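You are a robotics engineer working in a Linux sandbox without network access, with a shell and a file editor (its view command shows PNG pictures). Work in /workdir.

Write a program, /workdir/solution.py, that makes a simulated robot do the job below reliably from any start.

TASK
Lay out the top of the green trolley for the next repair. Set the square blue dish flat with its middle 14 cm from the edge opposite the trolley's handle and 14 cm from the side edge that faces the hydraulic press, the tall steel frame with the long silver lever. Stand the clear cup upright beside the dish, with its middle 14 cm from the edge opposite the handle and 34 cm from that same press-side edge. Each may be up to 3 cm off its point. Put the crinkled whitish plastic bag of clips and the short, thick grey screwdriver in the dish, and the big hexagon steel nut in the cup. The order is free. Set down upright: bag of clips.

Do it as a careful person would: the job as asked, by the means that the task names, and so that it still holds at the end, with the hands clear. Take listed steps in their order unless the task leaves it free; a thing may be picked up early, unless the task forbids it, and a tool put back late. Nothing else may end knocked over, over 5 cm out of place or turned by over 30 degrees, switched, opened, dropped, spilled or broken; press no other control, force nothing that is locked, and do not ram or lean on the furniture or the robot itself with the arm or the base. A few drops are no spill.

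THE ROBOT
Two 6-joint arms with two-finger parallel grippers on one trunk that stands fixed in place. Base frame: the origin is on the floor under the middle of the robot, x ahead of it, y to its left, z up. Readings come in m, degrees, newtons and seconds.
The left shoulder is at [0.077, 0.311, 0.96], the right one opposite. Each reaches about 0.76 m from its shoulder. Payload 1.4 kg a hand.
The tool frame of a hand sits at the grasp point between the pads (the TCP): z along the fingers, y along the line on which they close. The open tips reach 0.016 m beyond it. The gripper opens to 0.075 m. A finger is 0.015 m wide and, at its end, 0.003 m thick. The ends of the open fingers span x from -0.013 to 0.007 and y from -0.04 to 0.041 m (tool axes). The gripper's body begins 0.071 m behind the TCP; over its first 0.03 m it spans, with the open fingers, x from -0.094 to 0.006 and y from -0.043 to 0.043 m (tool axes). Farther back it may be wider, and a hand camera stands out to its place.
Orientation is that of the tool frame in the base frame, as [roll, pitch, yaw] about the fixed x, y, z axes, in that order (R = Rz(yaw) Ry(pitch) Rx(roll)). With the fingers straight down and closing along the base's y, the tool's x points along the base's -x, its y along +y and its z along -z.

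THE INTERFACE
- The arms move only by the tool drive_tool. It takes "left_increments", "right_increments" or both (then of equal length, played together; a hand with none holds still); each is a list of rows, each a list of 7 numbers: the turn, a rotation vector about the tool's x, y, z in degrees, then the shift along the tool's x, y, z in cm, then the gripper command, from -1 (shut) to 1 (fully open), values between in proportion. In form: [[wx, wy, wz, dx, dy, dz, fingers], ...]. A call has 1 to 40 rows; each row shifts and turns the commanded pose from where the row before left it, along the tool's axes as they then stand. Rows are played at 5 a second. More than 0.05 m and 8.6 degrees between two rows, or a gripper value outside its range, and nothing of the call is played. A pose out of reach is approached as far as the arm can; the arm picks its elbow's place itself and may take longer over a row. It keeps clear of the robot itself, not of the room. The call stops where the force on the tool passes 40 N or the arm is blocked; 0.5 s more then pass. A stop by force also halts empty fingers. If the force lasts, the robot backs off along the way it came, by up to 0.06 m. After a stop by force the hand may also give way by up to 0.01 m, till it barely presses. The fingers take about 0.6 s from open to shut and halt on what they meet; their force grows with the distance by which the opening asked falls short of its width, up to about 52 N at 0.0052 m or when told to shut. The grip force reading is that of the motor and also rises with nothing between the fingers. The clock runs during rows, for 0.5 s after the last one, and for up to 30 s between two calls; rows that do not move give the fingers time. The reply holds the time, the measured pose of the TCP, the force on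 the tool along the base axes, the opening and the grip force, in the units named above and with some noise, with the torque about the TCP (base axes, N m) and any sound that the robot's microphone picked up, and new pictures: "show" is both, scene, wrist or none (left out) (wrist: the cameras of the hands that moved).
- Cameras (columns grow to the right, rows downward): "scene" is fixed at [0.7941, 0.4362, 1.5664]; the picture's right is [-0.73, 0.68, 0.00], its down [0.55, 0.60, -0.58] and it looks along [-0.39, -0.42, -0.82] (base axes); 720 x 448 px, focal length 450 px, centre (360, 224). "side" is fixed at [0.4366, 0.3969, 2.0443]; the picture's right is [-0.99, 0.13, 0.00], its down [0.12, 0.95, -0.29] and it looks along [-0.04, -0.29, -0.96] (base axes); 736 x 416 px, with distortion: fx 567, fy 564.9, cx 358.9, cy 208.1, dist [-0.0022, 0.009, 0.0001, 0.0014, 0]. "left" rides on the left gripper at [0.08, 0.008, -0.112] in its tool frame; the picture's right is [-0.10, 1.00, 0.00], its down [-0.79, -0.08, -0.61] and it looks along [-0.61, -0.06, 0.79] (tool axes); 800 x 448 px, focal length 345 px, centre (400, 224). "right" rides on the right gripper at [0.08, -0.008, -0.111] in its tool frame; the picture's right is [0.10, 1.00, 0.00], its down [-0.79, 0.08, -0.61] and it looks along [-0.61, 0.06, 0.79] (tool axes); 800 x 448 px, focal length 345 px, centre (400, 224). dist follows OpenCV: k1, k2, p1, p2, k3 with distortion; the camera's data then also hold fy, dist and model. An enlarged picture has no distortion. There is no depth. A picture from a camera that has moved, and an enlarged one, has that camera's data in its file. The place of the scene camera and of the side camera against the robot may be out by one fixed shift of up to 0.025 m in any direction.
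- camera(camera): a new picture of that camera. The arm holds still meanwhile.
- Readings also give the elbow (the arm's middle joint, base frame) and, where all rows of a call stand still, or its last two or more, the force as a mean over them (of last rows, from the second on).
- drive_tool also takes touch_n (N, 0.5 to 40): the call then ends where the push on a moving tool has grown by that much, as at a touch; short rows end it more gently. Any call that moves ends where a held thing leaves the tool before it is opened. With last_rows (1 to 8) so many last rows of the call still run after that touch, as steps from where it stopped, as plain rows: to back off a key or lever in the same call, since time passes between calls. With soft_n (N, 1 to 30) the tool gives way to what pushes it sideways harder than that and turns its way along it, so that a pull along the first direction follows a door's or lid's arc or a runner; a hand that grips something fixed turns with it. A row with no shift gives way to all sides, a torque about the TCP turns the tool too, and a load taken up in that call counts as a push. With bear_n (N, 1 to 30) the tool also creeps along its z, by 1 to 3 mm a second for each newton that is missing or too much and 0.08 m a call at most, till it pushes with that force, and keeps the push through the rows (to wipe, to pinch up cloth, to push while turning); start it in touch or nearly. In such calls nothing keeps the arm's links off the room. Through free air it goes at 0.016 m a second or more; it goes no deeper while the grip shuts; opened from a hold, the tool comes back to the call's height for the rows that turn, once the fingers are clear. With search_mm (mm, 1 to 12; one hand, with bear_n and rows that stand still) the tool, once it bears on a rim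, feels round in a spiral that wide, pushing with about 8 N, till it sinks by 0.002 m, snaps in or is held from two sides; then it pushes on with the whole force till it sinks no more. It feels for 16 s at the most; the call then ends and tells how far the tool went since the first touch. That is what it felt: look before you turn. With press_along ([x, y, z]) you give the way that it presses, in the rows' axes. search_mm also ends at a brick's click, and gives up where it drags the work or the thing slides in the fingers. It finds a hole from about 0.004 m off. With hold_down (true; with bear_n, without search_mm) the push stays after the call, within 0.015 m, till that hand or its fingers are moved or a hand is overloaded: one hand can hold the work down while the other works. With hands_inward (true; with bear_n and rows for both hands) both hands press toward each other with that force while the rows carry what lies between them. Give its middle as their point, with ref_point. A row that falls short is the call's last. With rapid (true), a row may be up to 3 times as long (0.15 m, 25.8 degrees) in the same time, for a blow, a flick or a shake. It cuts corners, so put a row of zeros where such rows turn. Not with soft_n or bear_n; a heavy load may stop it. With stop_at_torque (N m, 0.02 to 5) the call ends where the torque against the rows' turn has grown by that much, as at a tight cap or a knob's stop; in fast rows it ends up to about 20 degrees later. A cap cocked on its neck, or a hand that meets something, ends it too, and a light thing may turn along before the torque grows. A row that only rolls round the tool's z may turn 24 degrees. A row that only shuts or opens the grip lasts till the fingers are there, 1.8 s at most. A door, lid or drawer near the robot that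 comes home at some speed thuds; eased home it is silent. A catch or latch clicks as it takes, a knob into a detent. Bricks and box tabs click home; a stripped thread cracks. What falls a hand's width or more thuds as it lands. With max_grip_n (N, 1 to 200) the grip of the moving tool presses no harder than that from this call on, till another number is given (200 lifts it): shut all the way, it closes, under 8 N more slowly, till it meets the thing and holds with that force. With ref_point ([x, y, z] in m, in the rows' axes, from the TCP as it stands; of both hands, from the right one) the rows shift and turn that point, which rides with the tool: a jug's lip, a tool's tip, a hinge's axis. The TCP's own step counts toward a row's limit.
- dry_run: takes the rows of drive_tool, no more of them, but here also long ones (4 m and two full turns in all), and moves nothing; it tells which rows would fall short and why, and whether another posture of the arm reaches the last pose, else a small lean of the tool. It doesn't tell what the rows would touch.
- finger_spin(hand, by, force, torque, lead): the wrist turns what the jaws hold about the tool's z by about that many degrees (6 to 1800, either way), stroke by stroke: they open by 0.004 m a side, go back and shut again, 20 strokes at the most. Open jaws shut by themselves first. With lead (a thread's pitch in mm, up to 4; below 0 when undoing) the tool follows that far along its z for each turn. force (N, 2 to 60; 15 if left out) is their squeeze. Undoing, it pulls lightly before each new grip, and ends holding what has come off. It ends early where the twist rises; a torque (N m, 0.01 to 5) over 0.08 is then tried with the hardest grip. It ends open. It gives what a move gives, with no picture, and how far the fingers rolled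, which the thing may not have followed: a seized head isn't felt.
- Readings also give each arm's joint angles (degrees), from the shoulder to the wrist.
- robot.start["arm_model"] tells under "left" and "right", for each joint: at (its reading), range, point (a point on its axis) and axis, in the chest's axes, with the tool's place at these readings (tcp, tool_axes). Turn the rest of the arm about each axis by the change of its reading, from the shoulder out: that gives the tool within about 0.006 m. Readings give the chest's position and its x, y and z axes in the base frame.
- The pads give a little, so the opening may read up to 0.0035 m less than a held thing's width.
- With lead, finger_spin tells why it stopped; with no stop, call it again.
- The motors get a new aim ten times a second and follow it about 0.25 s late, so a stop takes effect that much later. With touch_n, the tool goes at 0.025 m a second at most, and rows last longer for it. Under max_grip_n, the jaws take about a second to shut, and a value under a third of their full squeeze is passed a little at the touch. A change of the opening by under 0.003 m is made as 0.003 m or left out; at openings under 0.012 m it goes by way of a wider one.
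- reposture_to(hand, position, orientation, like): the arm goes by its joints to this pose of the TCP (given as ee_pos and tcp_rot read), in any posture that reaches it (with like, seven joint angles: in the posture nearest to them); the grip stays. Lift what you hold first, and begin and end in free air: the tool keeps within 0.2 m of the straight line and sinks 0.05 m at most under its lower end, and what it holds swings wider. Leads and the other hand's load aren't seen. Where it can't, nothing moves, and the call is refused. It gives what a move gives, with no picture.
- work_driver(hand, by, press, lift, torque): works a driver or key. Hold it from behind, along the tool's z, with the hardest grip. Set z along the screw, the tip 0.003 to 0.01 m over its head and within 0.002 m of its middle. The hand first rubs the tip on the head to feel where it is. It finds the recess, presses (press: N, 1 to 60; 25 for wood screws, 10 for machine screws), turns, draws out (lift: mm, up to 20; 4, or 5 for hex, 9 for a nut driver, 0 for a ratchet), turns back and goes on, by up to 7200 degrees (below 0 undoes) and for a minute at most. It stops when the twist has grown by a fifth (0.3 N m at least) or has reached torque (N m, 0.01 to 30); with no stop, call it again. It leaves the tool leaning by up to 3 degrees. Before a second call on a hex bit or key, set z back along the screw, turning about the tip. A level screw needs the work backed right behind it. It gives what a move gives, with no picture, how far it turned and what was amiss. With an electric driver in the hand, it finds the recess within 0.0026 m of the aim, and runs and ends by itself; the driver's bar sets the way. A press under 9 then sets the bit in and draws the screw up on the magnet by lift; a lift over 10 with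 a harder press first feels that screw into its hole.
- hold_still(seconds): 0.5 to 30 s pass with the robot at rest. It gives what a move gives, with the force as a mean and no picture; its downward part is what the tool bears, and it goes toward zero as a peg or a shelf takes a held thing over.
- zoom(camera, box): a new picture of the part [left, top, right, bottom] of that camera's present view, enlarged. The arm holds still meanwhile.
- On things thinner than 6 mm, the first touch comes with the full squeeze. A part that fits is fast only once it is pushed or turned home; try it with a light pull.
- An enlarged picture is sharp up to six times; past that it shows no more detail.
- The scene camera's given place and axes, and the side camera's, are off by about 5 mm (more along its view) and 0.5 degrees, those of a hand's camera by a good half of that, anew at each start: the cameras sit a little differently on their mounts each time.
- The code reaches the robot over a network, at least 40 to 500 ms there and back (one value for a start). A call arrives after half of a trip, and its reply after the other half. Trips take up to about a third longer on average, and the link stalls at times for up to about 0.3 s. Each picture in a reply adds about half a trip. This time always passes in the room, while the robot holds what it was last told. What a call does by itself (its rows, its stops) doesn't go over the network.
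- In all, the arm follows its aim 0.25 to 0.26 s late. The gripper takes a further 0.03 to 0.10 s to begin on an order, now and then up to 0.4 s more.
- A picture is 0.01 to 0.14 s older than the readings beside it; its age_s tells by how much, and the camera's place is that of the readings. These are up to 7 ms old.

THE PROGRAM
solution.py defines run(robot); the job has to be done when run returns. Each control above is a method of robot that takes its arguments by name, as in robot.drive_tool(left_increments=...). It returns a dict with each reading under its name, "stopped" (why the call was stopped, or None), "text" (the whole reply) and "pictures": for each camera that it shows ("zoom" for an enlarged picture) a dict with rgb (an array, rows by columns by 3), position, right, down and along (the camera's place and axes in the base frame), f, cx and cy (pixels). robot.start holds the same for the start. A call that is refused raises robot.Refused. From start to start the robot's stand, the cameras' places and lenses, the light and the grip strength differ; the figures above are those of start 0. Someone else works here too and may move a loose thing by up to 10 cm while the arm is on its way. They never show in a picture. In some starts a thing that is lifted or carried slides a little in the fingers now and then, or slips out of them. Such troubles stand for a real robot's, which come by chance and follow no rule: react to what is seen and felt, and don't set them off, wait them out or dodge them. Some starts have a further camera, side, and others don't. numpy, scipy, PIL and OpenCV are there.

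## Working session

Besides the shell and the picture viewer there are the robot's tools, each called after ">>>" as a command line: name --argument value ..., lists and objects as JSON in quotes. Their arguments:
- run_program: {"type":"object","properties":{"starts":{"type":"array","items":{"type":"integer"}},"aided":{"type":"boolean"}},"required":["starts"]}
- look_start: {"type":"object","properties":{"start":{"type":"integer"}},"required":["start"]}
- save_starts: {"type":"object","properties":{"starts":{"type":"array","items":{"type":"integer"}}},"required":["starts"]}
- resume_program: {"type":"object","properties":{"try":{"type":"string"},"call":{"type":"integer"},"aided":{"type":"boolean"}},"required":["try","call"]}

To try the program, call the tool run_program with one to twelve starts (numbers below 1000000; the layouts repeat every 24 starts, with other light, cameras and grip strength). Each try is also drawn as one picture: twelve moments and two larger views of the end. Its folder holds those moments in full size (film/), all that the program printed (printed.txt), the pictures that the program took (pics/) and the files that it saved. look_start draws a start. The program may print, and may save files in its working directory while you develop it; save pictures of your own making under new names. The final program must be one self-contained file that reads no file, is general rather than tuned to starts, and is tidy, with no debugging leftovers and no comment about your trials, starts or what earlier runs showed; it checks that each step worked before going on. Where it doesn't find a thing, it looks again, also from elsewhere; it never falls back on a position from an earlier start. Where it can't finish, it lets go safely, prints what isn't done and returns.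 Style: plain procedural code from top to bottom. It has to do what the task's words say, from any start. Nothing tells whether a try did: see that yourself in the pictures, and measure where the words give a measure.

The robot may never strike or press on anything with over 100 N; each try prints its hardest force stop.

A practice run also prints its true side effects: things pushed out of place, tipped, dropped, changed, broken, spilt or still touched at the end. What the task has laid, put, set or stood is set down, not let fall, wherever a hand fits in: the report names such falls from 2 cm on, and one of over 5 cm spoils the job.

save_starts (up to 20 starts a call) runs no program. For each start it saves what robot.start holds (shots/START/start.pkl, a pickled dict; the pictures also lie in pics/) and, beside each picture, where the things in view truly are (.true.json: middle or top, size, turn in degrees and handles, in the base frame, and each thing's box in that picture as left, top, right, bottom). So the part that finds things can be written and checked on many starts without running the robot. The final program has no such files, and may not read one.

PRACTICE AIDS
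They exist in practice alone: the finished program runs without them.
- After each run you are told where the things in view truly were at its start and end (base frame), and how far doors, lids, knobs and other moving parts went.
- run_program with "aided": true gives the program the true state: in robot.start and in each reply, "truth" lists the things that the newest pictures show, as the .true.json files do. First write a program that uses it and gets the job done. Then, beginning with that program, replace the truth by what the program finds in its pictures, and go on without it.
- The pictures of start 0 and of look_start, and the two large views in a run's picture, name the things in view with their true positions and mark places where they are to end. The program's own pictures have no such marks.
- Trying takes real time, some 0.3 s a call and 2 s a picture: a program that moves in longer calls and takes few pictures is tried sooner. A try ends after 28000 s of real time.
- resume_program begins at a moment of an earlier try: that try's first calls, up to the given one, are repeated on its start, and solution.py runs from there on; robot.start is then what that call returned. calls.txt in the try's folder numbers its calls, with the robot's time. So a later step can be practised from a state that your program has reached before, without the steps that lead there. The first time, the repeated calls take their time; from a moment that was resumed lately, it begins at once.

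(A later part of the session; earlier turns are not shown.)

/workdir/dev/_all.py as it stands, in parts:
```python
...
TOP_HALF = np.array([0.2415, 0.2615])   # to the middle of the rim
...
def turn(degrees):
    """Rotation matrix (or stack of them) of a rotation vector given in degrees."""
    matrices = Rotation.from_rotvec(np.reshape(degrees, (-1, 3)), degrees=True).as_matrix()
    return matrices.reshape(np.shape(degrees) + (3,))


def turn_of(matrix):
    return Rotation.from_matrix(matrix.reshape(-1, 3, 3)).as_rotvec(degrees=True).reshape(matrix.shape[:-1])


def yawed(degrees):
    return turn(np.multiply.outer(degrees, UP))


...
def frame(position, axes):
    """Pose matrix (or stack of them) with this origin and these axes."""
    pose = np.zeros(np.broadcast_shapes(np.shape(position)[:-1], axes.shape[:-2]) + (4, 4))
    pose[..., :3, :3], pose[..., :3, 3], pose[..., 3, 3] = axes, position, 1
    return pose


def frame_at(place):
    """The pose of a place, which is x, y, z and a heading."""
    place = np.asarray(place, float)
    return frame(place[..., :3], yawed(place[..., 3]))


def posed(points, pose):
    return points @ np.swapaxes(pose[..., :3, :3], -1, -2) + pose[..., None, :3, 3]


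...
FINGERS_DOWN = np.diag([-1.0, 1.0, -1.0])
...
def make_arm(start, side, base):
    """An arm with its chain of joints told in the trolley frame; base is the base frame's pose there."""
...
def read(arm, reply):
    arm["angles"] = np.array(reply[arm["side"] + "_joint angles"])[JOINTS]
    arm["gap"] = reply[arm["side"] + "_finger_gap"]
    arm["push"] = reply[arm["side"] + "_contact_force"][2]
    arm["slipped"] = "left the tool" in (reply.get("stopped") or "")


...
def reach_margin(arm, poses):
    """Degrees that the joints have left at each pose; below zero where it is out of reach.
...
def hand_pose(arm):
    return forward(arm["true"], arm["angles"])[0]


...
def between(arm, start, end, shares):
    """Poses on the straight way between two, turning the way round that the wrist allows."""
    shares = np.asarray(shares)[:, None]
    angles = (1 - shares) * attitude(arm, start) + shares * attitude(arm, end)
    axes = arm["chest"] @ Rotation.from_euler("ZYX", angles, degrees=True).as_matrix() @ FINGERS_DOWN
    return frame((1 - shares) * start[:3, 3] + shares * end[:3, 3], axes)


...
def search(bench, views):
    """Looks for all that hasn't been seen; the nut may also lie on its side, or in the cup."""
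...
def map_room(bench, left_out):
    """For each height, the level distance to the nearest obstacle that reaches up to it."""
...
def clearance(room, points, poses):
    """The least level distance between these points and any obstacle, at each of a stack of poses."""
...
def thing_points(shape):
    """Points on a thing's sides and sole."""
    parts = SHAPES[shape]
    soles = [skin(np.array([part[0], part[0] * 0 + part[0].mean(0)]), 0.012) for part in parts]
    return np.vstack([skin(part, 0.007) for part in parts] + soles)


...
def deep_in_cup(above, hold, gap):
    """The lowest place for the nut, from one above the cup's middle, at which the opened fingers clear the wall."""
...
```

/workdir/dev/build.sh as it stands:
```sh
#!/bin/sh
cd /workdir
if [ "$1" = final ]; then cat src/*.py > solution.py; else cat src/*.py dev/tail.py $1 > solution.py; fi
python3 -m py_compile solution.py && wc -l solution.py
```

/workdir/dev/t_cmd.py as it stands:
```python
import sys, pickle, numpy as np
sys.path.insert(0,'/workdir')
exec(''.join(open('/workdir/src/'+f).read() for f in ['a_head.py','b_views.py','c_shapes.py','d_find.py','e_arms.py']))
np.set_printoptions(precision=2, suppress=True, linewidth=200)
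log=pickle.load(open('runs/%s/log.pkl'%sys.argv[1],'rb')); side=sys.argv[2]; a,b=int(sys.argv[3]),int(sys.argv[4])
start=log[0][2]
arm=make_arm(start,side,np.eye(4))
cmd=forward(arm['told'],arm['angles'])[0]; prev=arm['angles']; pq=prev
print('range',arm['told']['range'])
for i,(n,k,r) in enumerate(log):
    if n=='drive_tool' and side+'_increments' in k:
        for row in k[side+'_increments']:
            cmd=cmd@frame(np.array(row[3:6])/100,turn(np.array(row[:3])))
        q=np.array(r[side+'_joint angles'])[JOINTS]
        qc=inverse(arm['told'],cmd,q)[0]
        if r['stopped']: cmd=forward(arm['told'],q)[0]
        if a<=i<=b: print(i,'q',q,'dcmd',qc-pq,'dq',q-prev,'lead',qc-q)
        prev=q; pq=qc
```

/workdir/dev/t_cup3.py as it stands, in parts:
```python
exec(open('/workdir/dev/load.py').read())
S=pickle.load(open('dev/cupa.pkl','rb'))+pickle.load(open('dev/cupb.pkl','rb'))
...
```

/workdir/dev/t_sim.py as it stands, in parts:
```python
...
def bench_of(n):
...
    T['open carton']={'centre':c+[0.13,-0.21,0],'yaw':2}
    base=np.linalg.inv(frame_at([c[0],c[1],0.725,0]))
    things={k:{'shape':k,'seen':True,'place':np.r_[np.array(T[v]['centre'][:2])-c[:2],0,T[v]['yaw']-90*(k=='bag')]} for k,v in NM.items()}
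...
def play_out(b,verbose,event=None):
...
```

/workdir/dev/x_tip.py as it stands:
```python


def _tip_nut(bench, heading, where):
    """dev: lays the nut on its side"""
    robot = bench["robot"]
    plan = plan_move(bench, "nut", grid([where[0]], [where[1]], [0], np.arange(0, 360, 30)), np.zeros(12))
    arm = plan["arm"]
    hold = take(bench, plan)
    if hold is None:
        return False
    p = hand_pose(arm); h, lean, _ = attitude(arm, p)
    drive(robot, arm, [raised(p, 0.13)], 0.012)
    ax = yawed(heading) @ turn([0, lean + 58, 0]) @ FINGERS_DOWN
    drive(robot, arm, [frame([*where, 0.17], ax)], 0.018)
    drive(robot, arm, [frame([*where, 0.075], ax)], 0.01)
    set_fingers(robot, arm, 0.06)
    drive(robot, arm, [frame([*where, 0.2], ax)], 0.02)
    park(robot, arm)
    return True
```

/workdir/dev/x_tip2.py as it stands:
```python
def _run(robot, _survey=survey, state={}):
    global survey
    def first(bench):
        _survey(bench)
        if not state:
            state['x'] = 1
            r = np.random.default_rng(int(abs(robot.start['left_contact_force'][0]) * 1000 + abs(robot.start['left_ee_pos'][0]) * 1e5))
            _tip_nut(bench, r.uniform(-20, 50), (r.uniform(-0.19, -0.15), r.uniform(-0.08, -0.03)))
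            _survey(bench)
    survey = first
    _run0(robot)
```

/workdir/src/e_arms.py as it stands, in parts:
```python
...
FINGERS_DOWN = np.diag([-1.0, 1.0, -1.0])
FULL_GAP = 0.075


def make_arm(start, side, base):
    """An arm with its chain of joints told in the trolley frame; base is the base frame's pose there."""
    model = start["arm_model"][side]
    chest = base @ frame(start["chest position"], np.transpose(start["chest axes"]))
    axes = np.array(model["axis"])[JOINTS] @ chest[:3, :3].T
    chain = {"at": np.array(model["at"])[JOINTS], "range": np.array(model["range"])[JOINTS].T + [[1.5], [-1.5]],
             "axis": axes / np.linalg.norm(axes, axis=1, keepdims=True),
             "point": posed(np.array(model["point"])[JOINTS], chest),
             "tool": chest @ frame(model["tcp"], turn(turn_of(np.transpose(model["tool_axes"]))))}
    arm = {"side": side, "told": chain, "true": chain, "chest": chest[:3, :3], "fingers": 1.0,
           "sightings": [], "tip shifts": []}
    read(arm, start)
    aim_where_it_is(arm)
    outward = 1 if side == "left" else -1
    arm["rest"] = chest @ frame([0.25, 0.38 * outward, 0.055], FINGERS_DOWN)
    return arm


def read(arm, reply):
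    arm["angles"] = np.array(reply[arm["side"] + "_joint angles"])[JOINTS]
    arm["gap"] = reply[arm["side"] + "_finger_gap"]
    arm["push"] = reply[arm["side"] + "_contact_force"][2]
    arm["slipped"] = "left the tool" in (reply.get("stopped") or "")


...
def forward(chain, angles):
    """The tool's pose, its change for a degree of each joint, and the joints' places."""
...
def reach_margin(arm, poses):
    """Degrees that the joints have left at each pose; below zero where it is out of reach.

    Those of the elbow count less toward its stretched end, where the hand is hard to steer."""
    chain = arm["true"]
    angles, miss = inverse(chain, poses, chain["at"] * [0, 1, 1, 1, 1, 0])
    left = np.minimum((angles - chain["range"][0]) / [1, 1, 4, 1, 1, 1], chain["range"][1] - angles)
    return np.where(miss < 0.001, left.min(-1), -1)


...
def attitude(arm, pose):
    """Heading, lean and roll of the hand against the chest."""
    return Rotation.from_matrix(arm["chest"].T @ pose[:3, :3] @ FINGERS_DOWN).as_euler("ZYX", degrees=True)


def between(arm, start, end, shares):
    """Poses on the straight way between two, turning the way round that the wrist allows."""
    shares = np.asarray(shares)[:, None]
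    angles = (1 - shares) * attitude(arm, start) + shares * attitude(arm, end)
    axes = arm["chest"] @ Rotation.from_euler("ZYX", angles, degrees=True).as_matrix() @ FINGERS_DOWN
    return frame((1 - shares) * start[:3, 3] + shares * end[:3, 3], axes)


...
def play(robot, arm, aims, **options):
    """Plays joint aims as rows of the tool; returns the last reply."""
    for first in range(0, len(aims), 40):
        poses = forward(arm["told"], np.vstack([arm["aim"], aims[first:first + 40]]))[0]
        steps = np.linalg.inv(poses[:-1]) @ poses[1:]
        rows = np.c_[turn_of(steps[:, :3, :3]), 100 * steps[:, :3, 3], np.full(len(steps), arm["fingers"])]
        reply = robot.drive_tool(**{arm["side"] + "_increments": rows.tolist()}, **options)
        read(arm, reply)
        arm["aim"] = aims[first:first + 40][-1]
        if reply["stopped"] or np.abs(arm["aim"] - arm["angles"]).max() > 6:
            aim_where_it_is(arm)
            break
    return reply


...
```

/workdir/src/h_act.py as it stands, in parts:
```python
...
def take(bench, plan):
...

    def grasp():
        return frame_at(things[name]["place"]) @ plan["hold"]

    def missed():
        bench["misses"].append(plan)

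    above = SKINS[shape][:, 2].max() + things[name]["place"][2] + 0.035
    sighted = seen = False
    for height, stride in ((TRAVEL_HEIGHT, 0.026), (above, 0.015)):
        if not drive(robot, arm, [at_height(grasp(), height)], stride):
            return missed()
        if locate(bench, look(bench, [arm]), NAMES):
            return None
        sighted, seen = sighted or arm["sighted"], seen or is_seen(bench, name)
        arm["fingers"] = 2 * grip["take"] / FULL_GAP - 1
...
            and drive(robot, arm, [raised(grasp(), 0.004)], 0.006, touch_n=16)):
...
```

```bash
cd /workdir && sh_() { awk -F'[][]' -v a=$2 -v b=$3 '$2>=a && $2<=b' runs/011_start$1/trace.txt | sed 's/  */ /g' | cut -c1-150; }; sh_ 26 224 234; sh_ 26 240 248; echo; sh_ 24 163 176 | grep -v 'hand view';  echo; sh_ 23 165 179 | grep -v 'hand view'; sh_ 23 209 219
```

```text
[224] locate 4 dis[1,0]52/34/55/53 car[2,3]22/6/60/3 cup[0,0]76/132/92/113 nut?[-2,0]0/0/77 bag[1,2]44/20/74/33 scr[0,1]29/43/78/56 
[224] PLAN nut [-0.171 -0.069 0. 42.065] left pick [-0.176 -0.067 0.02 ] [-18. -40.] put [-0.113 -0.072 0.14 ] [-30. -40.] via [-0.145 -0.07 0.14 ]
[225] drive l t382 [-0.176 -0.067 0.19 ] [-18. -40. 0.] err [-2.4 0.3 -2. ] [ 0.1 0.1 -0.2] F [-1.3, 5.6, -1.6] gap 0.0751 
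[226] hand view l (181, 0.95) [ 0.4 1. -4.1] [0.4 0.4 0.3] 5
[228] locate 3 dis[0,1]5/53/58 car[2,3]24/63/5 cup[0,0]107/97/108 lying n?[0,0]61/92/39/0 bag[0,1]0/76/34 scr[0,1]0/83/58 
[229] drive l t387 [-0.176 -0.067 0.064] [-18. -40. 0.] err [-2.3 0.3 -0.4] [ 0.2 0.1 -0. ] F [-2.7, 2.3, 3.4] gap 0.0539 
[230] hand view l (138, 0.96) [-0. 0.5 0.7] [-0.1 -0. -0.4] 5
[232] locate 3 dis[-1,1]3/54/59 car[3,4]12/65/6 cup[1,0]11/89/100 lying n?[0,0]61/92/39/0 bag[0,1]0/76/34 scr[-1,1]3/81/55 
[233] drive l t392 [-0.178 -0.066 0.099] [-18. -40. 0.] err [-0.3 1.7 -3.7] [ 0.4 -0. 0. ] F [-0.3, -0.1, -3.0] gap 0.0539 
[234] drive l t394 [-0.178 -0.066 0.2 ] [-18. -40. 0.] err [-2.1 1.1 -4.1] [ 0.4 0.1 -0.2] F [0.5, 0.4, -2.2] gap 0.0539 
[240] drive r t408 [-0.176 -0.067 0.19 ] [-18. -40. -0.] err [-0.7 0.8 -3.1] [-0.1 0.4 -0.2] F [-1.3, -3.2, 0.0] gap 0.0751 
[241] hand view r (187, 0.97) [-0.8 -1.4 1. ] [ 0.7 -0.3 0.1] 5
[243] locate 3 dis[0,1]12/53/59 car[2,3]25/63/5 cup[0,0]116/96/105 lying n?[0,0]67/91/39/0 bag[1,1]3/77/32 scr[0,1]10/79/59 
[244] drive r t413 [-0.176 -0.067 0.064] [-18. -40. -0.] err [-1.6 1.2 -1.1] [-0.2 -0.1 -0.1] F [-0.5, -2.0, 2.7] gap 0.0542 
[245] hand view r (121, 0.95) [ 0.5 -0. 0.3] [-0.1 0.1 -0.1] 5
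[247] locate 3 dis[0,1]11/54/57 car[3,4]3/67/6 cup[0,0]7/85/98 lying n?[0,0]67/91/39/0 bag[0,1]0/75/34 scr[0,1]8/79/54 
[248] drive r t417 [-0.177 -0.066 0.098] [-18. -40. -0.] err [-0.5 -0.5 -2.3] [-0.6 0.2 0.1] F [0.8, -0.4, -3.0] gap 0.0542 

[163] drive l t272 [-0.192 -0.055 0.19 ] [ 3. -40. 0.] err [-1.1 -1.2 -5. ] [0.4 0.4 0.2] F [-0.8, 4.6, 0.0] gap 0.075 
[166] locate 3 dis[2,0]23/37/65 car[2,0]42/27/38 cup[-1,0]98/89/119 lying n[0,0]0/25/93 bag[0,1]13/78/45 scr[0,0]24/73/56 
[167] drive l t277 [-0.192 -0.057 0.064] [ 7. -40. 0.] err [-1.1 -1.8 41.5] [ 0.5 0.6 -1.3] F [-0.3, 0.0, 1.7] gap 0.054 
[170] locate 3 dis[2,0]23/37/63 car[2,2]27/38/32 cup[-1,1]32/87/129 lying n[1,0]99/5/87 bag[1,1]23/76/44 scr[0,0]32/72/55 
[171] drive l t280 [-0.191 -0.056 0.056] [ 5. -39. 1.] err [-1.9 -0.8 49.6] [-0. -0. -0.] F [0.1, 0.5, 2.5] gap 0.054 
[172] drive l t281 [-0.191 -0.056 0.056] [ 5. -39. 1.] err [-1.9 -0.8 49.6] [-0. -0. -0.] F [-0.4, -0.2, 1.5] gap 0.054 
[173] drive l t281 [-0.191 -0.056 0.056] [ 5. -39. 1.] err [-1.9 -0.8 49.6] [-0. -0. -0.] F [1.2, -0.3, 1.6] gap 0.054 
[174] drive l t282 [-0.191 -0.056 0.056] [ 5. -39. 1.] err [-1.9 -0.8 49.6] [-0. -0. -0.] F [1.2, -0.4, 1.6] gap 0.054 
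[175] drive l t284 [-0.193 -0.057 0.14 ] [ 5. -39. 1.] err [-1.5 1.7 -7.4] [ 0.8 0.4 -0.1] F [0.5, 0.2, -2.2] gap 0.054 
[176] drive l t286 [-0.193 -0.057 0.2 ] [ 5. -39. 1.] err [-0.6 1.2 -7.3] [ 0.8 0.5 -0.1] F [-0.4, 2.8, -3.7] gap 0.054 

[165] drive r t278 [-0.226 -0.053 0.19 ] [ 0. -20. 0.] err [-0.5 1. -2.4] [-0.1 0.3 -0.1] F [-1.1, -2.6, 0.5] gap 0.075 
[168] locate 3 dis[1,0]62/51/43 car[-1,6]1/45/37 cup[0,0]87/79/107 nut[2,1]126/123/115 bag[0,1]34/85/64 scr[0,0]52/75/65 
[169] drive r t284 [-0.226 -0.052 0.062] [ 0. -20. 0.] err [-1.7 -0.7 3.6] [-0.3 0.1 0.1] F [-0.2, -1.5, 0.4] gap 0.0495 
[172] locate 3 dis[1,1]35/51/38 car[-1,6]0/46/36 cup[0,0]14/79/120 nut[-1,0]129/0/111 bag[0,1]27/85/65 scr[0,-1]23/79/65 
[173] drive r t287 [-0.229 -0.053 0.054] [ 0. -20. -0.] err [ 3.2 0.7 12.6] [-0. -0. -0.] F [1.1, -0.1, 1.5] gap 0.0495 
[174] drive r t288 [-0.229 -0.053 0.054] [ 0. -20. -0.] err [-0.3 -3.1 11.3] [-0.7 0.7 -0. ] F [1.1, -0.1, 1.8] gap 0.0495 
[175] drive r t290 [-0.229 -0.053 0.054] [ 0. -19. -1.] err [-5.8 -8.4 7.5] [-1.5 1.4 0. ] F [-1.5, -2.1, 1.8] gap 0.0495 
[176] drive r t291 [-0.229 -0.053 0.054] [ 0. -20. 0.] err [-1.4 -3.8 9.4] [-1.3 1.1 -0. ] F [0.4, -0.1, 0.0] gap 0.0495 
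[177] drive r t293 [-0.23 -0.057 0.098] [ 0. -19. -1.] err [ 1.3 -1.2 15.3] [-0.7 0.5 -0.1] F [-0.5, 0.7, -2.2] gap 0.0495 
[178] drive r t295 [-0.23 -0.057 0.2 ] [ 0. -19. -1.] err [ 1.8 -0.3 17.3] [-0.2 0.2 0.1] F [-0.2, -0.2, -3.2] gap 0.0495 
[179] drive r t298 [-0.264 -0.362 0.29 ] [0. 0. 0.] err [ 4.4 -0.6 17.7] [0. 0.8 0. ] F [-1.1, 1.9, -3.0] gap 0.075 
[210] locate 3 dis[-2,1]24/50/55 car[-1,6]0/45/36 cup[0,0]13/62/103 nut[1,-3]126/0/0 bag[-1,1]5/85/67 scr[0,-1]6/80/66 
[211] drive r t349 [-0.224 -0.059 0.054] [ 90. -20. 0.] err [-0.4 0. 0.3] [-0.2 0.1 -0.2] F [-0.1, 0.5, 3.1] gap 0.051 
[212] drive r t351 [-0.224 -0.059 0.037] [ 90. -20. 0.] err [ 0.2 -2.4 -0.8] [-0.4 0.1 0.1] F [-0.2, -0.3, 2.0] gap 0.051 
[213] hand view r (74, 0.96) [0.1 1.7 0.4] [-0.1 -0. 0.3] 5
[214] drive r t353 [-0.224 -0.059 0.033] [ 90. -20. 0.] err [0.5 1. 0.5] [ 0.2 -0.2 0.1] F [1.0, 0.8, 2.3] gap 0.051 
[215] fingers 0 {'max_grip_n': 30} -> 0.0325 26.4 [-0.227 -0.059 0.032]
[216] drive r t363 [-0.227 -0.055 0.152] [ 90. -20. 1.] err [2.7 0.5 2. ] [ 0. -0.9 0.1] F [-0.5, -0.3, -1.7] gap 0.0 
[217] fingers 0.037 {} -> 0.037 0.0 [-0.224 -0.055 0.155]
[218] drive r t366 [-0.224 -0.055 0.19 ] [ 90. -20. -0.] err [-0.6 -0.2 0.4] [-0.4 -0.3 0.1] F [0.4, -0.4, -3.5] gap 0.037 
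[219] drive r t367 [-0.224 -0.055 0.2 ] [ 90. -20. -0.] err [ 0.6 -1.1 0.8] [ 0. -0. -0.1] F [0.2, 1.0, -1.6] gap 0.037 
```

```bash
cd /workdir && python3 - <<'E'
import pickle
for run,idx in (('011_start24',(167,171,172)),('011_start23',(169,173,176,177))):
    L=pickle.load(open(f'runs/{run}/log.pkl','rb'))
    for i in idx:
        n,k,r=L[i]; side='left' if 'left_increments' in k else 'right'
        print(run,i,len(k[side+'_increments']),r['stopped'],r[side+'_ee_pos'],r[side+'_joint angles'],r[side+'_elbow'],[l for l in r['text'].split('\n') if not l.startswith(('left_','right_','chest','clock'))])
print(r.keys())
E
python3 dev/t_cmd.py 011_start23 right 165 180 | cut -c1-190; python3 dev/t_cmd.py 011_start24 left 167 177 | cut -c1-190
```

```text
011_start24 167 10 None [0.3173, -0.0237, 0.8294] [59.5, 27.8, 0.0, 108.2, 25.7, 122.8, 61.2] [0.1331, 0.177, 1.193] ["left hand out of reach, approached as far as the arm can: row 7 (row 7: the arm would meet the robot's body; short by 0.016 m and 0.0 degrees)", "left joints allow a turn about the tool's z of: [190.0, -50.0]"]
011_start24 171 8 None [0.3173, -0.0237, 0.8294] [59.5, 27.8, 0.0, 108.2, 25.8, 122.8, 61.2] [0.1331, 0.177, 1.193] ["left hand out of reach, approached as far as the arm can: row 1 (row 1: the arm would meet the robot's body; short by 0.008 m and 1.0 degrees)", "left joints allow a turn about the tool's z of: [190.0, -50.0]"]
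011_start24 172 8 None [0.3173, -0.0237, 0.8294] [59.5, 27.8, 0.0, 108.2, 25.8, 122.8, 61.2] [0.1331, 0.177, 1.193] ["left hand out of reach, approached as far as the arm can: row 1 (row 1: the arm would meet the robot's body; short by 0.008 m and 1.0 degrees)", "left joints allow a turn about the tool's z of: [190.0, -50.0]"]
011_start23 169 10 None [0.2851, -0.0595, 0.7965] [49.1, 19.5, 0.0, 126.7, 18.7, 105.3, 47.4] [0.131, -0.2181, 1.2091] ["right hand out of reach, approached as far as the arm can: row 10 (row 10: the arm would meet the robot's body; short by 0.004 m and 0.0 degrees)", "right joints allow a turn about the tool's z of: [70.0, -130.0]"]
011_start23 173 3 None [0.2851, -0.0595, 0.7965] [49.1, 19.5, 0.0, 126.7, 18.7, 105.3, 47.4] [0.131, -0.2181, 1.2091] ["right hand out of reach, approached as far as the arm can: row 2 (row 2: the arm would meet the robot's body; short by 0.006 m and 0.0 degrees)", "right joints allow a turn about the tool's z of: [70.0, -130.0]"]
011_start23 176 4 None [0.2804, -0.0647, 0.7926] [49.1, 19.9, 0.0, 126.9, 19.6, 105.2, 47.5] [0.1318, -0.217, 1.208] ["right joints allow a turn about the tool's z of: [70.0, -130.0]"]
011_start23 177 6 None [0.2817, -0.0656, 0.8426] [48.8, 13.5, 0.0, 121.4, 32.3, 105.2, 47.3] [0.114, -0.239, 1.2171] ["right joints allow a turn about the tool's z of: [70.0, -170.0]"]
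dict_keys(['stopped', 'text', 'clock', 'left_ee_pos', 'left_tcp_rot', 'left_contact_force', 'left_wrist_torque', 'left_finger_gap', 'left_grip_force', 'left_joint angles', 'left_elbow', 'right_ee_pos', 'right_tcp_rot', 'right_contact_force', 'right_wrist_torque', 'right_finger_gap', 'right_grip_force', 'right_joint angles', 'right_elbow', "right joints allow a turn about the tool's z of", 'chest position', 'chest axes', 'truth', 'pictures'])
range [[-146.5  -86.5    3.5  -86.5    3.5 -116.5]
 [ 171.5  116.5  173.5   86.5  176.5  116.5]]
165 q [ 48.6   5.8 112.9  45.8 105.   47.2] dcmd [ 66.28  11.52  10.97 -36.99  14.11  64.73] dq [ 65.7  11.7  10.9 -36.7  14.   64.2] lead [ 0.08  0.22 -0.34 -0.15  0.36  0.02]
166 q [ 48.6   5.8 112.9  45.8 104.9  47.1] dcmd [-0. -0.  0. -0. -0. -0.] dq [ 0.   0.   0.   0.  -0.1 -0.1] lead [ 0.08  0.22 -0.34 -0.15  0.46  0.12]
169 q [ 49.1  19.5 126.7  18.7 105.3  47.4] dcmd [  0.4   14.81  14.64 -28.4    0.06   0.36] dq [  0.5  13.7  13.8 -27.1   0.4   0.3] lead [-0.02  1.33  0.5  -1.44  0.13  0.18]
170 q [ 49.1  19.5 126.7  18.7 105.3  47.4] dcmd [-0. -0.  0.  0. -0. -0.] dq [0. 0. 0. 0. 0. 0.] lead [-0.02  1.33  0.5  -1.44  0.13  0.18]
173 q [ 49.1  19.5 126.7  18.7 105.3  47.4] dcmd [ 0.42  1.38  1.42 -2.59  0.11  0.38] dq [0. 0. 0. 0. 0. 0.] lead [ 0.41  2.72  1.92 -4.03  0.24  0.55]
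174 q [ 49.1  19.5 127.   19.4 105.3  47.4] dcmd [ 0.25  0.51  0.8  -0.21  0.07  0.23] dq [0.  0.  0.3 0.7 0.  0. ] lead [ 0.66  3.23  2.42 -4.95  0.3   0.78]
175 q [ 49.2  20.2 126.9  20.9 105.3  47.5] dcmd [ 0.19  0.76 -1.01  1.37  0.04  0.18] dq [ 0.1  0.7 -0.1  1.5  0.   0.1] lead [ 0.75  3.28  1.51 -5.08  0.35  0.86]
176 q [ 49.1  19.9 126.9  19.6 105.2  47.5] dcmd [-0.18 -1.24  0.86 -1.45 -0.34 -0.13] dq [-0.1 -0.3  0.  -1.3 -0.1  0. ] lead [ 0.67  2.34  2.37 -5.22  0.11  0.73]
177 q [ 48.8  13.5 121.4  32.3 105.2  47.3] dcmd [-0.37 -7.76 -5.28 13.23 -0.06 -0.36] dq [-0.3 -6.4 -5.5 12.7  0.  -0.2] lead [ 0.61  0.97  2.6  -4.69  0.04  0.57]
178 q [ 48.8   5.6 105.8  55.2 105.1  47.1] dcmd [ -0.11  -9.3  -14.68  23.65  -0.02  -0.11] dq [  0.   -7.9 -15.6  22.9  -0.1  -0.2] lead [ 0.5  -0.42  3.52 -3.94  0.12  0.66]
179 q [-17.1  -4.1  95.9  87.5  91.9 -17.2] dcmd [-66.91 -10.82  -7.76  32.04 -13.29 -65.52] dq [-65.9  -9.7  -9.9  32.3 -13.2 -64.3] lead [-0.51 -1.54  5.67 -4.2   0.03 -0.55]
range [[-146.5  -86.5    3.5  -86.5    3.5 -116.5]
 [ 171.5  116.5  173.5   86.5  176.5  116.5]]
167 q [ 59.5  27.8 108.2  25.7 122.8  61.2] dcmd [  0.69  13.38  12.97 -23.44   1.5    4.84] dq [  0.6   7.5   9.1 -15.2   1.    3.1] lead [ 0.47  6.47  3.29 -8.16  0.92  2.05]
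168 q [ 59.5  27.8 108.2  25.8 122.8  61.2] dcmd [ 0.  0. -0.  0.  0.  0.] dq [0.  0.  0.  0.1 0.  0. ] lead [ 0.47  6.47  3.29 -8.26  0.92  2.05]
171 q [ 59.5  27.8 108.2  25.8 122.8  61.2] dcmd [-0.53  8.53  1.5  -9.48 -0.34 -0.66] dq [0. 0. 0. 0. 0. 0.] lead [ -0.07  14.99   4.79 -17.75   0.58   1.39]
172 q [ 59.5  27.8 108.2  25.8 122.8  61.2] dcmd [-0.52  9.71 -0.88 -8.35 -0.32 -0.65] dq [0. 0. 0. 0. 0. 0.] lead [ -0.59  24.7    3.91 -26.1    0.26   0.75]
173 q [ 59.5  27.8 108.2  25.8 122.8  61.2] dcmd [-0.51 10.47 -3.24 -6.75 -0.31 -0.63] dq [0. 0. 0. 0. 0. 0.] lead [ -1.09  35.18   0.67 -32.85  -0.05   0.12]
174 q [ 59.5  27.8 108.2  25.8 122.8  61.2] dcmd [-0.49 10.91 -5.57 -4.85 -0.29 -0.62] dq [0. 0. 0. 0. 0. 0.] lead [ -1.59  46.08  -4.89 -37.69  -0.34  -0.51]
175 q [ 59.6  25.1 105.   32.6 122.9  61.2] dcmd [-0.02 -8.15  4.57  2.85 -0.01 -0.02] dq [ 0.1 -2.7 -3.2  6.8  0.1  0. ] lead [ -1.71  40.64   2.88 -41.64  -0.45  -0.53]
176 q [ 59.5  21.   96.4  45.3 122.8  61.1] dcmd [ -0.23 -11.79   4.19   7.48  -0.23  -0.04] dq [-0.1 -4.1 -8.6 12.7 -0.1 -0.1] lead [ -1.83  32.95  15.67 -46.86  -0.58  -0.47]
177 q [-22.1  -4.5 101.6  83.4  88.4 -20.1] dcmd [-82.09 -34.66  25.36  26.45 -30.5  -82.25] dq [-81.6 -25.5   5.2  38.1 -34.4 -81.2] lead [ -2.33  23.79  35.83 -58.51   3.33  -1.52]
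```

```bash
cd /workdir && cat > dev/x_probe.py <<'E'
def run(robot):
    out = []
    for side, sg in (("left", 1), ("right", -1)):
        arm = make_arm(robot.start, side, np.eye(4))
        for y, z, h, lean in itertools.product((-0.27, -0.18, -0.09, 0, 0.09, 0.18, 0.27), (0.745, 0.83), (-90, -60, -30, 0, 30, 60, 90), (10, 25, 40)):
            ax = yawed(h) @ turn([0, -lean, 0]) @ FINGERS_DOWN
            first = frame([0.42, y, 0.93], ax)
            poses = np.array([*between(arm, hand_pose(arm), first, [0.33, 0.66, 1])] + [frame([x, y, z], ax) for x in np.arange(0.42, 0.22, -0.006)])
            m = reach_margin(arm, poses)
            if m[:12].min() < 0: continue
            P = np.vstack([hand_pose(arm)[None], poses]); steps = np.linalg.inv(P[:-1]) @ P[1:]
            rows = np.c_[turn_of(steps[:, :3, :3]), 100 * steps[:, :3, 3], np.ones(len(steps))]
            r = robot.dry_run(**{side + "_increments": rows.tolist()})
            out.append((side, y, z, h, lean, poses, m, r["text"]))
    pickle.dump(out, open("probe.pkl", "wb")); print(len(out), r.keys())
E
sh dev/build.sh dev/x_probe.py
```

```text
1453 solution.py
```

>>> run_program --starts '[0]' --aided true

```text
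start 0: the program ran to its end; ended at 27 s after 336 calls; force stops 0; side effects: none; picture: runs/012_start0/film.png
truly, at the start (base frame, m): weight tray middle [0.6, 0.17, 0.737], turned 0.0 degrees; tool trolley top tray top [0.515, 0.035, 0.725], turned 0.0 degrees; bag of clips middle [0.449, -0.101, 0.778], turned 90.0 degrees; weight tray top [0.6, 0.17, 0.728], turned 0.0 degrees; mixing cup middle [0.55, -0.03, 0.775], turned 0.0 degrees; nut middle [0.34, -0.1, 0.738], turned 0.0 degrees; stubby screwdriver middle [0.432, -0.178, 0.743], turned 4.0 degrees; open carton middle [0.645, -0.175, 0.792], turned 2.0 degrees; worn brake pad middle [0.645, -0.179, 0.751], turned 2.0 degrees; hydraulic press pump lever middle [0.656, 0.352, 0.87], turned to -0.0 degrees (shut 0.0, open 20.0)
truly, at the end (base frame, m): weight tray middle [0.6, 0.17, 0.737], turned 0.0 degrees; tool trolley top tray top [0.515, 0.035, 0.725], turned 0.0 degrees; bag of clips middle [0.449, -0.101, 0.778], turned 90.0 degrees; weight tray top [0.6, 0.17, 0.728], turned 0.0 degrees; mixing cup middle [0.55, -0.03, 0.775], turned 0.0 degrees; nut middle [0.34, -0.1, 0.738], turned 0.0 degrees; stubby screwdriver middle [0.432, -0.178, 0.743], turned 4.0 degrees; open carton middle [0.645, -0.175, 0.792], turned 2.0 degrees; worn brake pad middle [0.645, -0.179, 0.751], turned 2.0 degrees; hydraulic press pump lever middle [0.656, 0.352, 0.87], turned to -0.0 degrees (shut 0.0, open 20.0)
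truly, parts that move: hydraulic press pump lever turns from 0 (shut) to 20 (open) degrees: -0 at the start, -0 to -0 on the way, -0 at the end
336 dict_keys(['stopped', 'text', 'right hand would fall short', 'truth', 'pictures'])
```

```bash
cd /workdir && cat > dev/t_body.py <<'E'
exec(open('/workdir/dev/load.py').read())
import re,collections
O=pickle.load(open('runs/012_start0/probe.pkl','rb'))
print(collections.Counter(re.sub(r'[-\d.]+','#',o[-1])[:170] for o in O).most_common(8))
R=[]
for side,y,z,h,lean,poses,m,text in O:
    k=re.search(r"row (\d+): ([^;]*)",text)
    if k and 'body' in k.group(2):
        i=int(k.group(1))-1; p=poses[i]; cam=posed(np.array([[0.08,0,-0.115]]),p)[0]
        R.append((side[0],y,z,h,lean,round(p[0,3],3),cam))
for r in sorted(R,key=lambda r:(round(r[-1][2],2),r[-1][1]))[::4]: print(*r)
E
python3 dev/t_body.py
```

```text
[('every row is in reach', 97), ('left hand would fall short: row #, #, #, #, #, #, #, #, #, #, #, #, #, #, #, #, #, #, #, #, #, #, #, #, #, #, #, #, #, #, #, #, #, #, # (row #: the arm would meet the oth', 20), ("right hand would fall short: row # (row #: the arm would meet the robot's body; short by # m and # degrees; no clear posture reaches the last pose from here; it does with", 20), ("left hand would fall short: row # (row #: the arm would meet the robot's body; short by # m and # degrees; no clear posture reaches the last pose from here; it does with ", 19), ("right hand would fall short: row #, #, # (row #: the arm would meet the robot's body; short by # m and # degrees; no clear posture reaches the last pose from here; it doe", 17), ("right hand would fall short: row #, #, #, #, #, #, #, #, #, #, #, #, # (row #: the arm would meet the robot's body; short by # m and # degrees; no clear posture reaches t",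 16), ("left hand would fall short: row #, #, # (row #: the arm would meet the robot's body; short by # m and # degrees; no clear posture reaches the last pose from here; it does", 14), ("right hand would fall short: row #, #, #, #, #, #, #, #, #, #, #, #, #, # (row #: the arm would meet the robot's body; short by # m and # degrees; no clear posture reache", 13)]
r -0.27 0.745 90 40 0.222 [ 0.222 -0.405  0.782]
r -0.18 0.745 60 40 0.234 [ 0.166 -0.297  0.782]
r -0.09 0.745 60 40 0.234 [ 0.166 -0.207  0.782]
r -0.27 0.745 -60 40 0.252 [ 0.184 -0.153  0.782]
r -0.09 0.745 0 40 0.312 [ 0.177 -0.09   0.782]
r 0.09 0.745 60 40 0.234 [ 0.166 -0.027  0.782]
r 0.09 0.745 30 40 0.294 [0.177 0.022 0.782]
l 0 0.745 -30 40 0.288 [0.171 0.068 0.782]
l 0.18 0.745 30 40 0.294 [0.177 0.112 0.782]
l 0.27 0.745 60 40 0.246 [0.178 0.153 0.782]
l 0.09 0.745 -60 40 0.234 [0.166 0.207 0.782]
l 0.18 0.745 -60 40 0.234 [0.166 0.297 0.782]
l 0.27 0.745 -90 40 0.222 [0.222 0.405 0.782]
r -0.18 0.745 90 25 0.222 [ 0.222 -0.301  0.815]
r -0.09 0.745 90 25 0.222 [ 0.222 -0.211  0.815]
r -0.27 0.745 -60 25 0.246 [ 0.185 -0.165  0.815]
r -0.18 0.745 -30 25 0.294 [ 0.189 -0.119  0.815]
l 0 0.745 30 25 0.294 [ 0.189 -0.061  0.815]
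l 0.09 0.745 60 25 0.246 [ 0.185 -0.015  0.815]
r -0.09 0.745 -60 25 0.246 [0.185 0.015 0.815]
r 0 0.745 -30 25 0.294 [0.189 0.061 0.815]
l 0 0.745 -60 25 0.228 [0.167 0.105 0.815]
l 0.09 0.745 -30 25 0.282 [0.177 0.151 0.815]
l 0.27 0.745 30 25 0.294 [0.189 0.209 0.815]
l 0.18 0.745 -60 25 0.228 [0.167 0.285 0.815]
l 0.27 0.745 -90 25 0.222 [0.222 0.391 0.815]
r -0.18 0.745 90 10 0.222 [ 0.222 -0.279  0.844]
r -0.27 0.745 -30 10 0.27 [ 0.184 -0.221  0.844]
r -0.09 0.745 60 10 0.222 [ 0.173 -0.176  0.844]
r 0 0.745 90 10 0.222 [ 0.222 -0.099  0.844]
r 0 0.745 60 10 0.222 [ 0.173 -0.086  0.844]
r -0.09 0.745 -60 10 0.24 [ 0.191 -0.004  0.844]
l 0.09 0.745 30 10 0.27 [0.184 0.041 0.844]
r 0 0.745 -60 10 0.24 [0.191 0.086 0.844]
l 0.18 0.745 30 10 0.27 [0.184 0.131 0.844]
l 0.18 0.745 0 10 0.282 [0.183 0.18  0.844]
l 0.18 0.745 -30 10 0.264 [0.178 0.229 0.844]
l 0.27 0.745 -30 10 0.264 [0.178 0.319 0.844]
r -0.27 0.83 30 40 0.294 [ 0.177 -0.338  0.867]
r -0.09 0.83 60 40 0.234 [ 0.166 -0.207  0.867]
r -0.27 0.83 -60 40 0.246 [ 0.178 -0.153  0.867]
r 0 0.83 30 40 0.294 [ 0.177 -0.068  0.867]
r 0 0.83 0 40 0.318 [0.183 0.    0.867]
r 0.18 0.83 60 40 0.234 [0.166 0.063 0.867]
r 0.09 0.83 0 40 0.312 [0.177 0.09  0.867]
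l 0.27 0.83 60 40 0.246 [0.178 0.153 0.867]
l 0.09 0.83 -60 40 0.234 [0.166 0.207 0.867]
l 0.27 0.83 -30 40 0.294 [0.177 0.338 0.867]
r -0.27 0.83 0 10 0.234 [ 0.135 -0.27   0.929]
```

```bash
cd /workdir && python3 - <<'E'
import pickle,glob
for run in sorted(glob.glob('runs/00[89]_*')+glob.glob('runs/011_*')):
    L=pickle.load(open(run+'/log.pkl','rb'))
    x=[(i,l[l.index('(row'):][:90]) for i,(n,k,r) in enumerate(L) for l in r.get('text','').split('\n') if 'reach' in l]
    if x: print(run,len(x),x[:3])
def sub(p,a,b):
    s=open(p).read(); assert s.count(a)==1,(p,a,s.count(a)); open(p,'w').write(s.replace(a,b))
p='src/e_arms.py'
sub(p,'"chest": chest[:3, :3]','"chest": chest')
sub(p,'arm["chest"].T @ pose','arm["chest"][:3, :3].T @ pose')
sub(p,'axes = arm["chest"] @ Rot','axes = arm["chest"][:3, :3] @ Rot')
sub(p,'''    """Degrees that the joints have left at each pose; below zero where it is out of reach.
''','''    """Degrees that the joints have left at each pose; below zero where it is out of reach or meets the trunk.
''')
sub(p,'''    return np.where(miss < 0.001, left.min(-1), -1)
''','''    camera = np.linalg.inv(arm["chest"]) @ forward(arm["told"], angles)[0] @ arm["mount"]
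    clear = (camera[..., 0, 3] > TRUNK_FRONT) | (camera[..., 2, 3] > TRUNK_LEDGE)
    return np.where((miss < 0.001) & clear, left.min(-1), -1)
''')
sub(p,'''FULL_GAP = 0.075
''','''FULL_GAP = 0.075
TRUNK_FRONT, TRUNK_LEDGE = 0.205, -0.055   # a hand's camera keeps ahead of this or above that, in the chest's frame
''')
sub(p,'''    """Plays joint aims as rows of the tool; returns the last reply."""''','''    """Plays joint aims as rows of the tool; returns the last reply, in which falling short counts as a stop."""''')
sub(p,'''        read(arm, reply)
        arm["aim"] = aims''','''        if "out of reach" in reply["text"] and not reply["stopped"]:
            reply = {**reply, "stopped": "out of reach"}
        read(arm, reply)
        arm["aim"] = aims''')
p='src/h_act.py'
sub(p,'''    sighted = seen = False
''','''    sighted, seen = False, any(miss["name"] == name for miss in bench["misses"])
''')
E
sed -n '/^def take/,/^def is_held/p' src/h_act.py; cat dev/t_sim.py | head -60
```

```text
runs/011_start23 6 [(169, "(row 10: the arm would meet the robot's body; short by 0.004 m and 0.0 degrees)"), (173, "(row 2: the arm would meet the robot's body; short by 0.006 m and 0.0 degrees)"), (192, "(row 2: the arm would meet the robot's body; short by 0.005 m and 0.0 degrees)")]
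runs/011_start24 10 [(167, "(row 7: the arm would meet the robot's body; short by 0.016 m and 0.0 degrees)"), (171, "(row 1: the arm would meet the robot's body; short by 0.008 m and 1.0 degrees)"), (172, "(row 1: the arm would meet the robot's body; short by 0.008 m and 1.0 degrees)")]
def take(bench, plan):
    """Comes down on a thing, looking again on the way, and shuts the fingers; returns the hold, or None."""
    robot, things, name, arm = bench["robot"], bench["things"], plan["name"], plan["arm"]
    shape = things[name]["shape"]
    grip = GRIPS[shape]

    def grasp():
        return frame_at(things[name]["place"]) @ plan["hold"]

    def missed():
        bench["misses"].append(plan)

    above = SKINS[shape][:, 2].max() + things[name]["place"][2] + 0.035
    sighted, seen = False, any(miss["name"] == name for miss in bench["misses"])
    for height, stride in ((TRAVEL_HEIGHT, 0.026), (above, 0.015)):
        if not drive(robot, arm, [at_height(grasp(), height)], stride):
            return missed()
        if locate(bench, look(bench, [arm]), NAMES):
            return None
        sighted, seen = sighted or arm["sighted"], seen or is_seen(bench, name)
        arm["fingers"] = 2 * grip["take"] / FULL_GAP - 1
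    if not (sighted and seen and settle(robot, arm, at_height(grasp(), above - 0.008))
            and drive(robot, arm, [raised(grasp(), 0.004)], 0.006, touch_n=16)):
        return missed()
    look(bench, [arm], fixed=False)
    if not settle(robot, arm, grasp()):
        return missed()
    set_fingers(robot, arm, 0, max_grip_n=grip["force"])
    if not is_held(arm, shape):
        set_fingers(robot, arm, grip["take"])
        return missed()
    return np.linalg.inv(frame_at(things[name]["place"])) @ hand_pose(arm)


def is_held(arm, shape):
exec(open('dev/load.py').read())
def bench_of(n):
    s=pickle.load(open(f'shots/{n}/start.pkl','rb')); T=[json.load(open(f)) for f in glob.glob(f'shots/{n}/pics/*.true.json')]
    T=[t for x in T for t in (x if isinstance(x,list) else x['things'])]; c=np.array([t for t in T if t['name']=='tool trolley top tray'][0]['top']); T={t['name']:t for t in T if 'centre' in t}
    T['open carton']={'centre':c+[0.13,-0.21,0],'yaw':2}
    base=np.linalg.inv(frame_at([c[0],c[1],0.725,0]))
    things={k:{'shape':k,'seen':True,'place':np.r_[np.array(T[v]['centre'][:2])-c[:2],0,T[v]['yaw']-90*(k=='bag')]} for k,v in NM.items()}
    return {'things':things,'arms':[make_arm(s,h,base) for h in('left','right')],'misses':[],'cleared for':None,'press side':1},c
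def show(b,p):
    n=p['name']; pick=frame_at(b['things'][n]['place'])@p['hold']; put=frame_at(p['goal'])@p['hold']; a=p['arm']; sh=b['things'][n]['shape']
    room=map_room(b,[n])
    print('  %-12s'%n,a['side'][0],'%.3f'%p['worth'],'pick',pick[:3,3],attitude(a,pick)[:2].round(),'put',p['goal'],attitude(a,put)[:2].round(),'via',p['way'][1][:3,3],'room',clearance(room,hand_points(GRIPS[sh]['take']),pick[None]),clearance(room,hand_points(GRIPS[sh]['free']),put[None]),'reach',reach_margin(a,np.array([pick,put])).round())
    if n=='nut': print('     deep',deep_in_cup(p['goal'],p['hold']))
def shove(b,name,rng):
    t=b['things'][name]; old=t['place'].copy(); inside=contents(b,name); room=map_room(b,[name]+inside)
    for _ in range(200):
        ang=rng.uniform(0,6.28); d=rng.uniform(0.02,0.1); new=old+[d*np.cos(ang),d*np.sin(ang),0,rng.uniform(-35,35)]
        if (np.abs(new[:2])<TOP_HALF).all() and clearance(room,thing_points(name),frame_at(new)[None])[0]>0.004 and (name=='dish' or rest_height(new[None],b['things'])[0]==old[2]):
            for k in inside: p=b['things'][k]['place']; b['things'][k]['place']=np.r_[posed(p[None,:3],frame_at(new)@np.linalg.inv(frame_at(old)))[0],p[3]+new[3]-old[3]]
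            t['place']=new; return
def play_out(b,verbose,event=None):
    seq=[]
    for k in range(14):
        p=plan_next(b)
        if event and p and (event[0]==p['name'] or event[2]==k): shove(b,event[0],event[1]); seq.append('<%s %s>'%(event[0],b['things'][event[0]]['place'].round(3))); event=None; p=plan_next(b)
        if p is None: break
        if verbose: show(b,p)
        n=p['name']; old=b['things'][n]['place']; new=p['goal']*[1,1,n!='nut',1]
        for c in contents(b,n): q=b['things'][c]['place']; b['things'][c]['place']=np.r_[posed(q[None,:3],frame_at(new)@np.linalg.inv(frame_at(old)))[0],q[3]+new[3]-old[3]]
        b['things'][n]['place']=new; seq.append(n[:3]+':'+p['arm']['side'][0]+'%d'%(1000*(p['way'][1]@np.linalg.inv(p['hold']))[2,3]))
    return seq,[n for n in ORDER if not is_done(b,n)]
if __name__=='__main__':
  if len(sys.argv)==1:
    for n in (0,1,2):
        b,c=bench_of(n); t0=time.time(); print(n,c); print(play_out(b,True),'%.0fs'%(time.time()-t0))
  else:
    for seed in range(int(sys.argv[1]),int(sys.argv[2])):
        rng=np.random.default_rng(seed); b,c=bench_of(seed%3); seq,left=play_out(b,len(sys.argv)>3,(ORDER[seed//3%5],rng,rng.integers(0,8)))
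        print(seed,' '.join(seq),'LEFT %s'%left if left else '',flush=True)
```

```bash
cd /workdir && python3 - <<'E'
s=open('dev/t_sim.py').read()
s=s.replace("[make_arm(s,h,base) for h in('left','right')]","[{**make_arm(s,h,base),'mount':frame(np.array([0.08,0,-0.112]),np.eye(3))} for h in('left','right')]").replace("deep_in_cup(p['goal'],p['hold'])","deep_in_cup(p['goal'],p['hold'],0.037)")
open('dev/t_sim.py','w').write(s)
E
cat > dev/t_sim2.py <<'E'
exec(open('dev/t_sim.py').read().split("if __name__")[0])
# nut somewhere near its start, upright or lying, with the rest done
for seed in range(int(sys.argv[1]),int(sys.argv[2])):
    rng=np.random.default_rng(seed); b,c=bench_of(seed%3); T=b['things']
    T['dish']['place']=np.array([-0.1055,0.1255,0,0]); T['cup']['place']=np.array([-0.1055,-0.0745,0,0]); T['bag']['place']=np.array([-0.1055,0.1755,0.003,0]); T['screwdriver']['place']=np.array([-0.1055,0.075,0.003,0])
    shape=('nut','lying nut')[seed//3%2]; room=map_room(b,['nut'])
    while 1:
        p=np.r_[np.array([-0.175,-0.135])+rng.uniform(-0.1,0.1,2),0,rng.uniform(0,180)*(shape!='nut')]
        if (np.abs(p[:2])<TOP_HALF).all() and np.linalg.norm(p[:2]-T['cup']['place'][:2])>0.05 and clearance(room,thing_points(shape),frame_at(p)[None])[0]>-0.001: break
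    T['nut']={'shape':shape,'seen':True,'place':p}; t0=time.time()
    seq,left=play_out(b,False); print(seed,shape,p,' '.join(seq),'LEFT %s'%left if left else '','%.0fs'%(time.time()-t0),flush=True)
E
(python3 dev/t_sim2.py 0 30 > dev/sim_a.txt & python3 dev/t_sim2.py 30 60 > dev/sim_b.txt; wait); cat dev/sim_a.txt dev/sim_b.txt | grep -vE '\] nut:.[0-9]+  [0-9]+s' | sed 's/  */ /g'; cat dev/sim_a.txt dev/sim_b.txt | wc -l
```

```text
60
```

```bash
cd /workdir && sed 's/np.array(\[-0.175,-0.135\])+rng.uniform(-0.1,0.1,2)/(T["cup"]["place"][:2]+rng.uniform(-0.058,0.058,2) if seed%2 else np.array([-0.2,-0.2])+rng.uniform(-0.04,0.02,2))/; s/>-0.001: break/>-0.001 and clearance(room,thing_points(shape),frame_at(p)[None])[0]<0.004: break/' dev/t_sim2.py > dev/t_sim3.py; (python3 dev/t_sim3.py 0 24 > dev/sim_a.txt & python3 dev/t_sim.py 100 130 > dev/sim_b.txt; wait); sed 's/  */ /g' dev/sim_a.txt | grep -vE '\] nut:.[0-9]+ [0-9]+s'; grep -c . dev/sim_b.txt; grep LEFT dev/sim_b.txt; awk 'NF>11' dev/sim_b.txt | sed 's/  */ /g' | cut -c1-150 | head
```

```text
7 nut [-0.058 -0.115 0. 0. ] cup:r45 nut:r120 cup:l18 8s
10 lying nut [-0.207 -0.228 0. 59.979] LEFT ['nut'] 6s
13 nut [-0.049 -0.099 0. 0. ] cup:r45 nut:r120 cup:l18 6s
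15 lying nut [ -0.05 -0.042 0. 151.882] cup:l45 nut:l120 cup:l18 7s
23 lying nut [ -0.065 -0.023 0. 114.247] cup:r45 nut:r120 cup:r18 10s
30
100 dis:l18 bag:r45 scr:r44 <cup [ -0. -0.09 0. -31.993]> cup:r18 nut:r120 
101 dis:l18 bag:r45 <cup [ 0.125 -0.047 0. 5.154]> scr:r44 cup:r18 nut:r120 
104 dis:l18 bag:r45 scr:r44 cup:r18 <nut [ -0.188 -0.17 0. -26.221]> nut:l120 
106 <dish [ 0.114 0.142 0. -2.501]> dis:l45 bag:r45 scr:r44 cup:r17 nut:r120 
107 <dish [ 0.059 0.136 0. -5.908]> dis:l45 bag:r45 scr:r44 cup:r18 nut:r120 
108 <bag [ -0.086 -0.158 0. -10.456]> dis:l18 bag:l45 scr:r44 cup:r18 nut:l120 
109 dis:l18 <bag [-0.005 -0.142 0. 11.6 ]> bag:r120 scr:r45 cup:r17 nut:r120 
110 dis:l18 <bag [ -0.091 -0.089 0. -11.012]> bag:l45 scr:r44 cup:r18 nut:r120 
114 dis:l18 <cup [ 0.069 -0.022 0. 14.288]> bag:l45 scr:r44 cup:l17 nut:l120 
115 dis:l18 bag:r45 scr:r44 <cup [-0.016 -0.103 0. 22.48 ]> cup:r18 nut:r120 
```

```bash
cd /workdir && cat > dev/x_noside.py <<'E'
_set_up = set_up
def set_up(robot, start):
    return _set_up(robot, {**start, "pictures": {c: p for c, p in start["pictures"].items() if c != "side"}})
E
sh dev/build.sh "dev/x_tip.py dev/x_tip2.py dev/x_noside.py"
```

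```text
1476 solution.py
```

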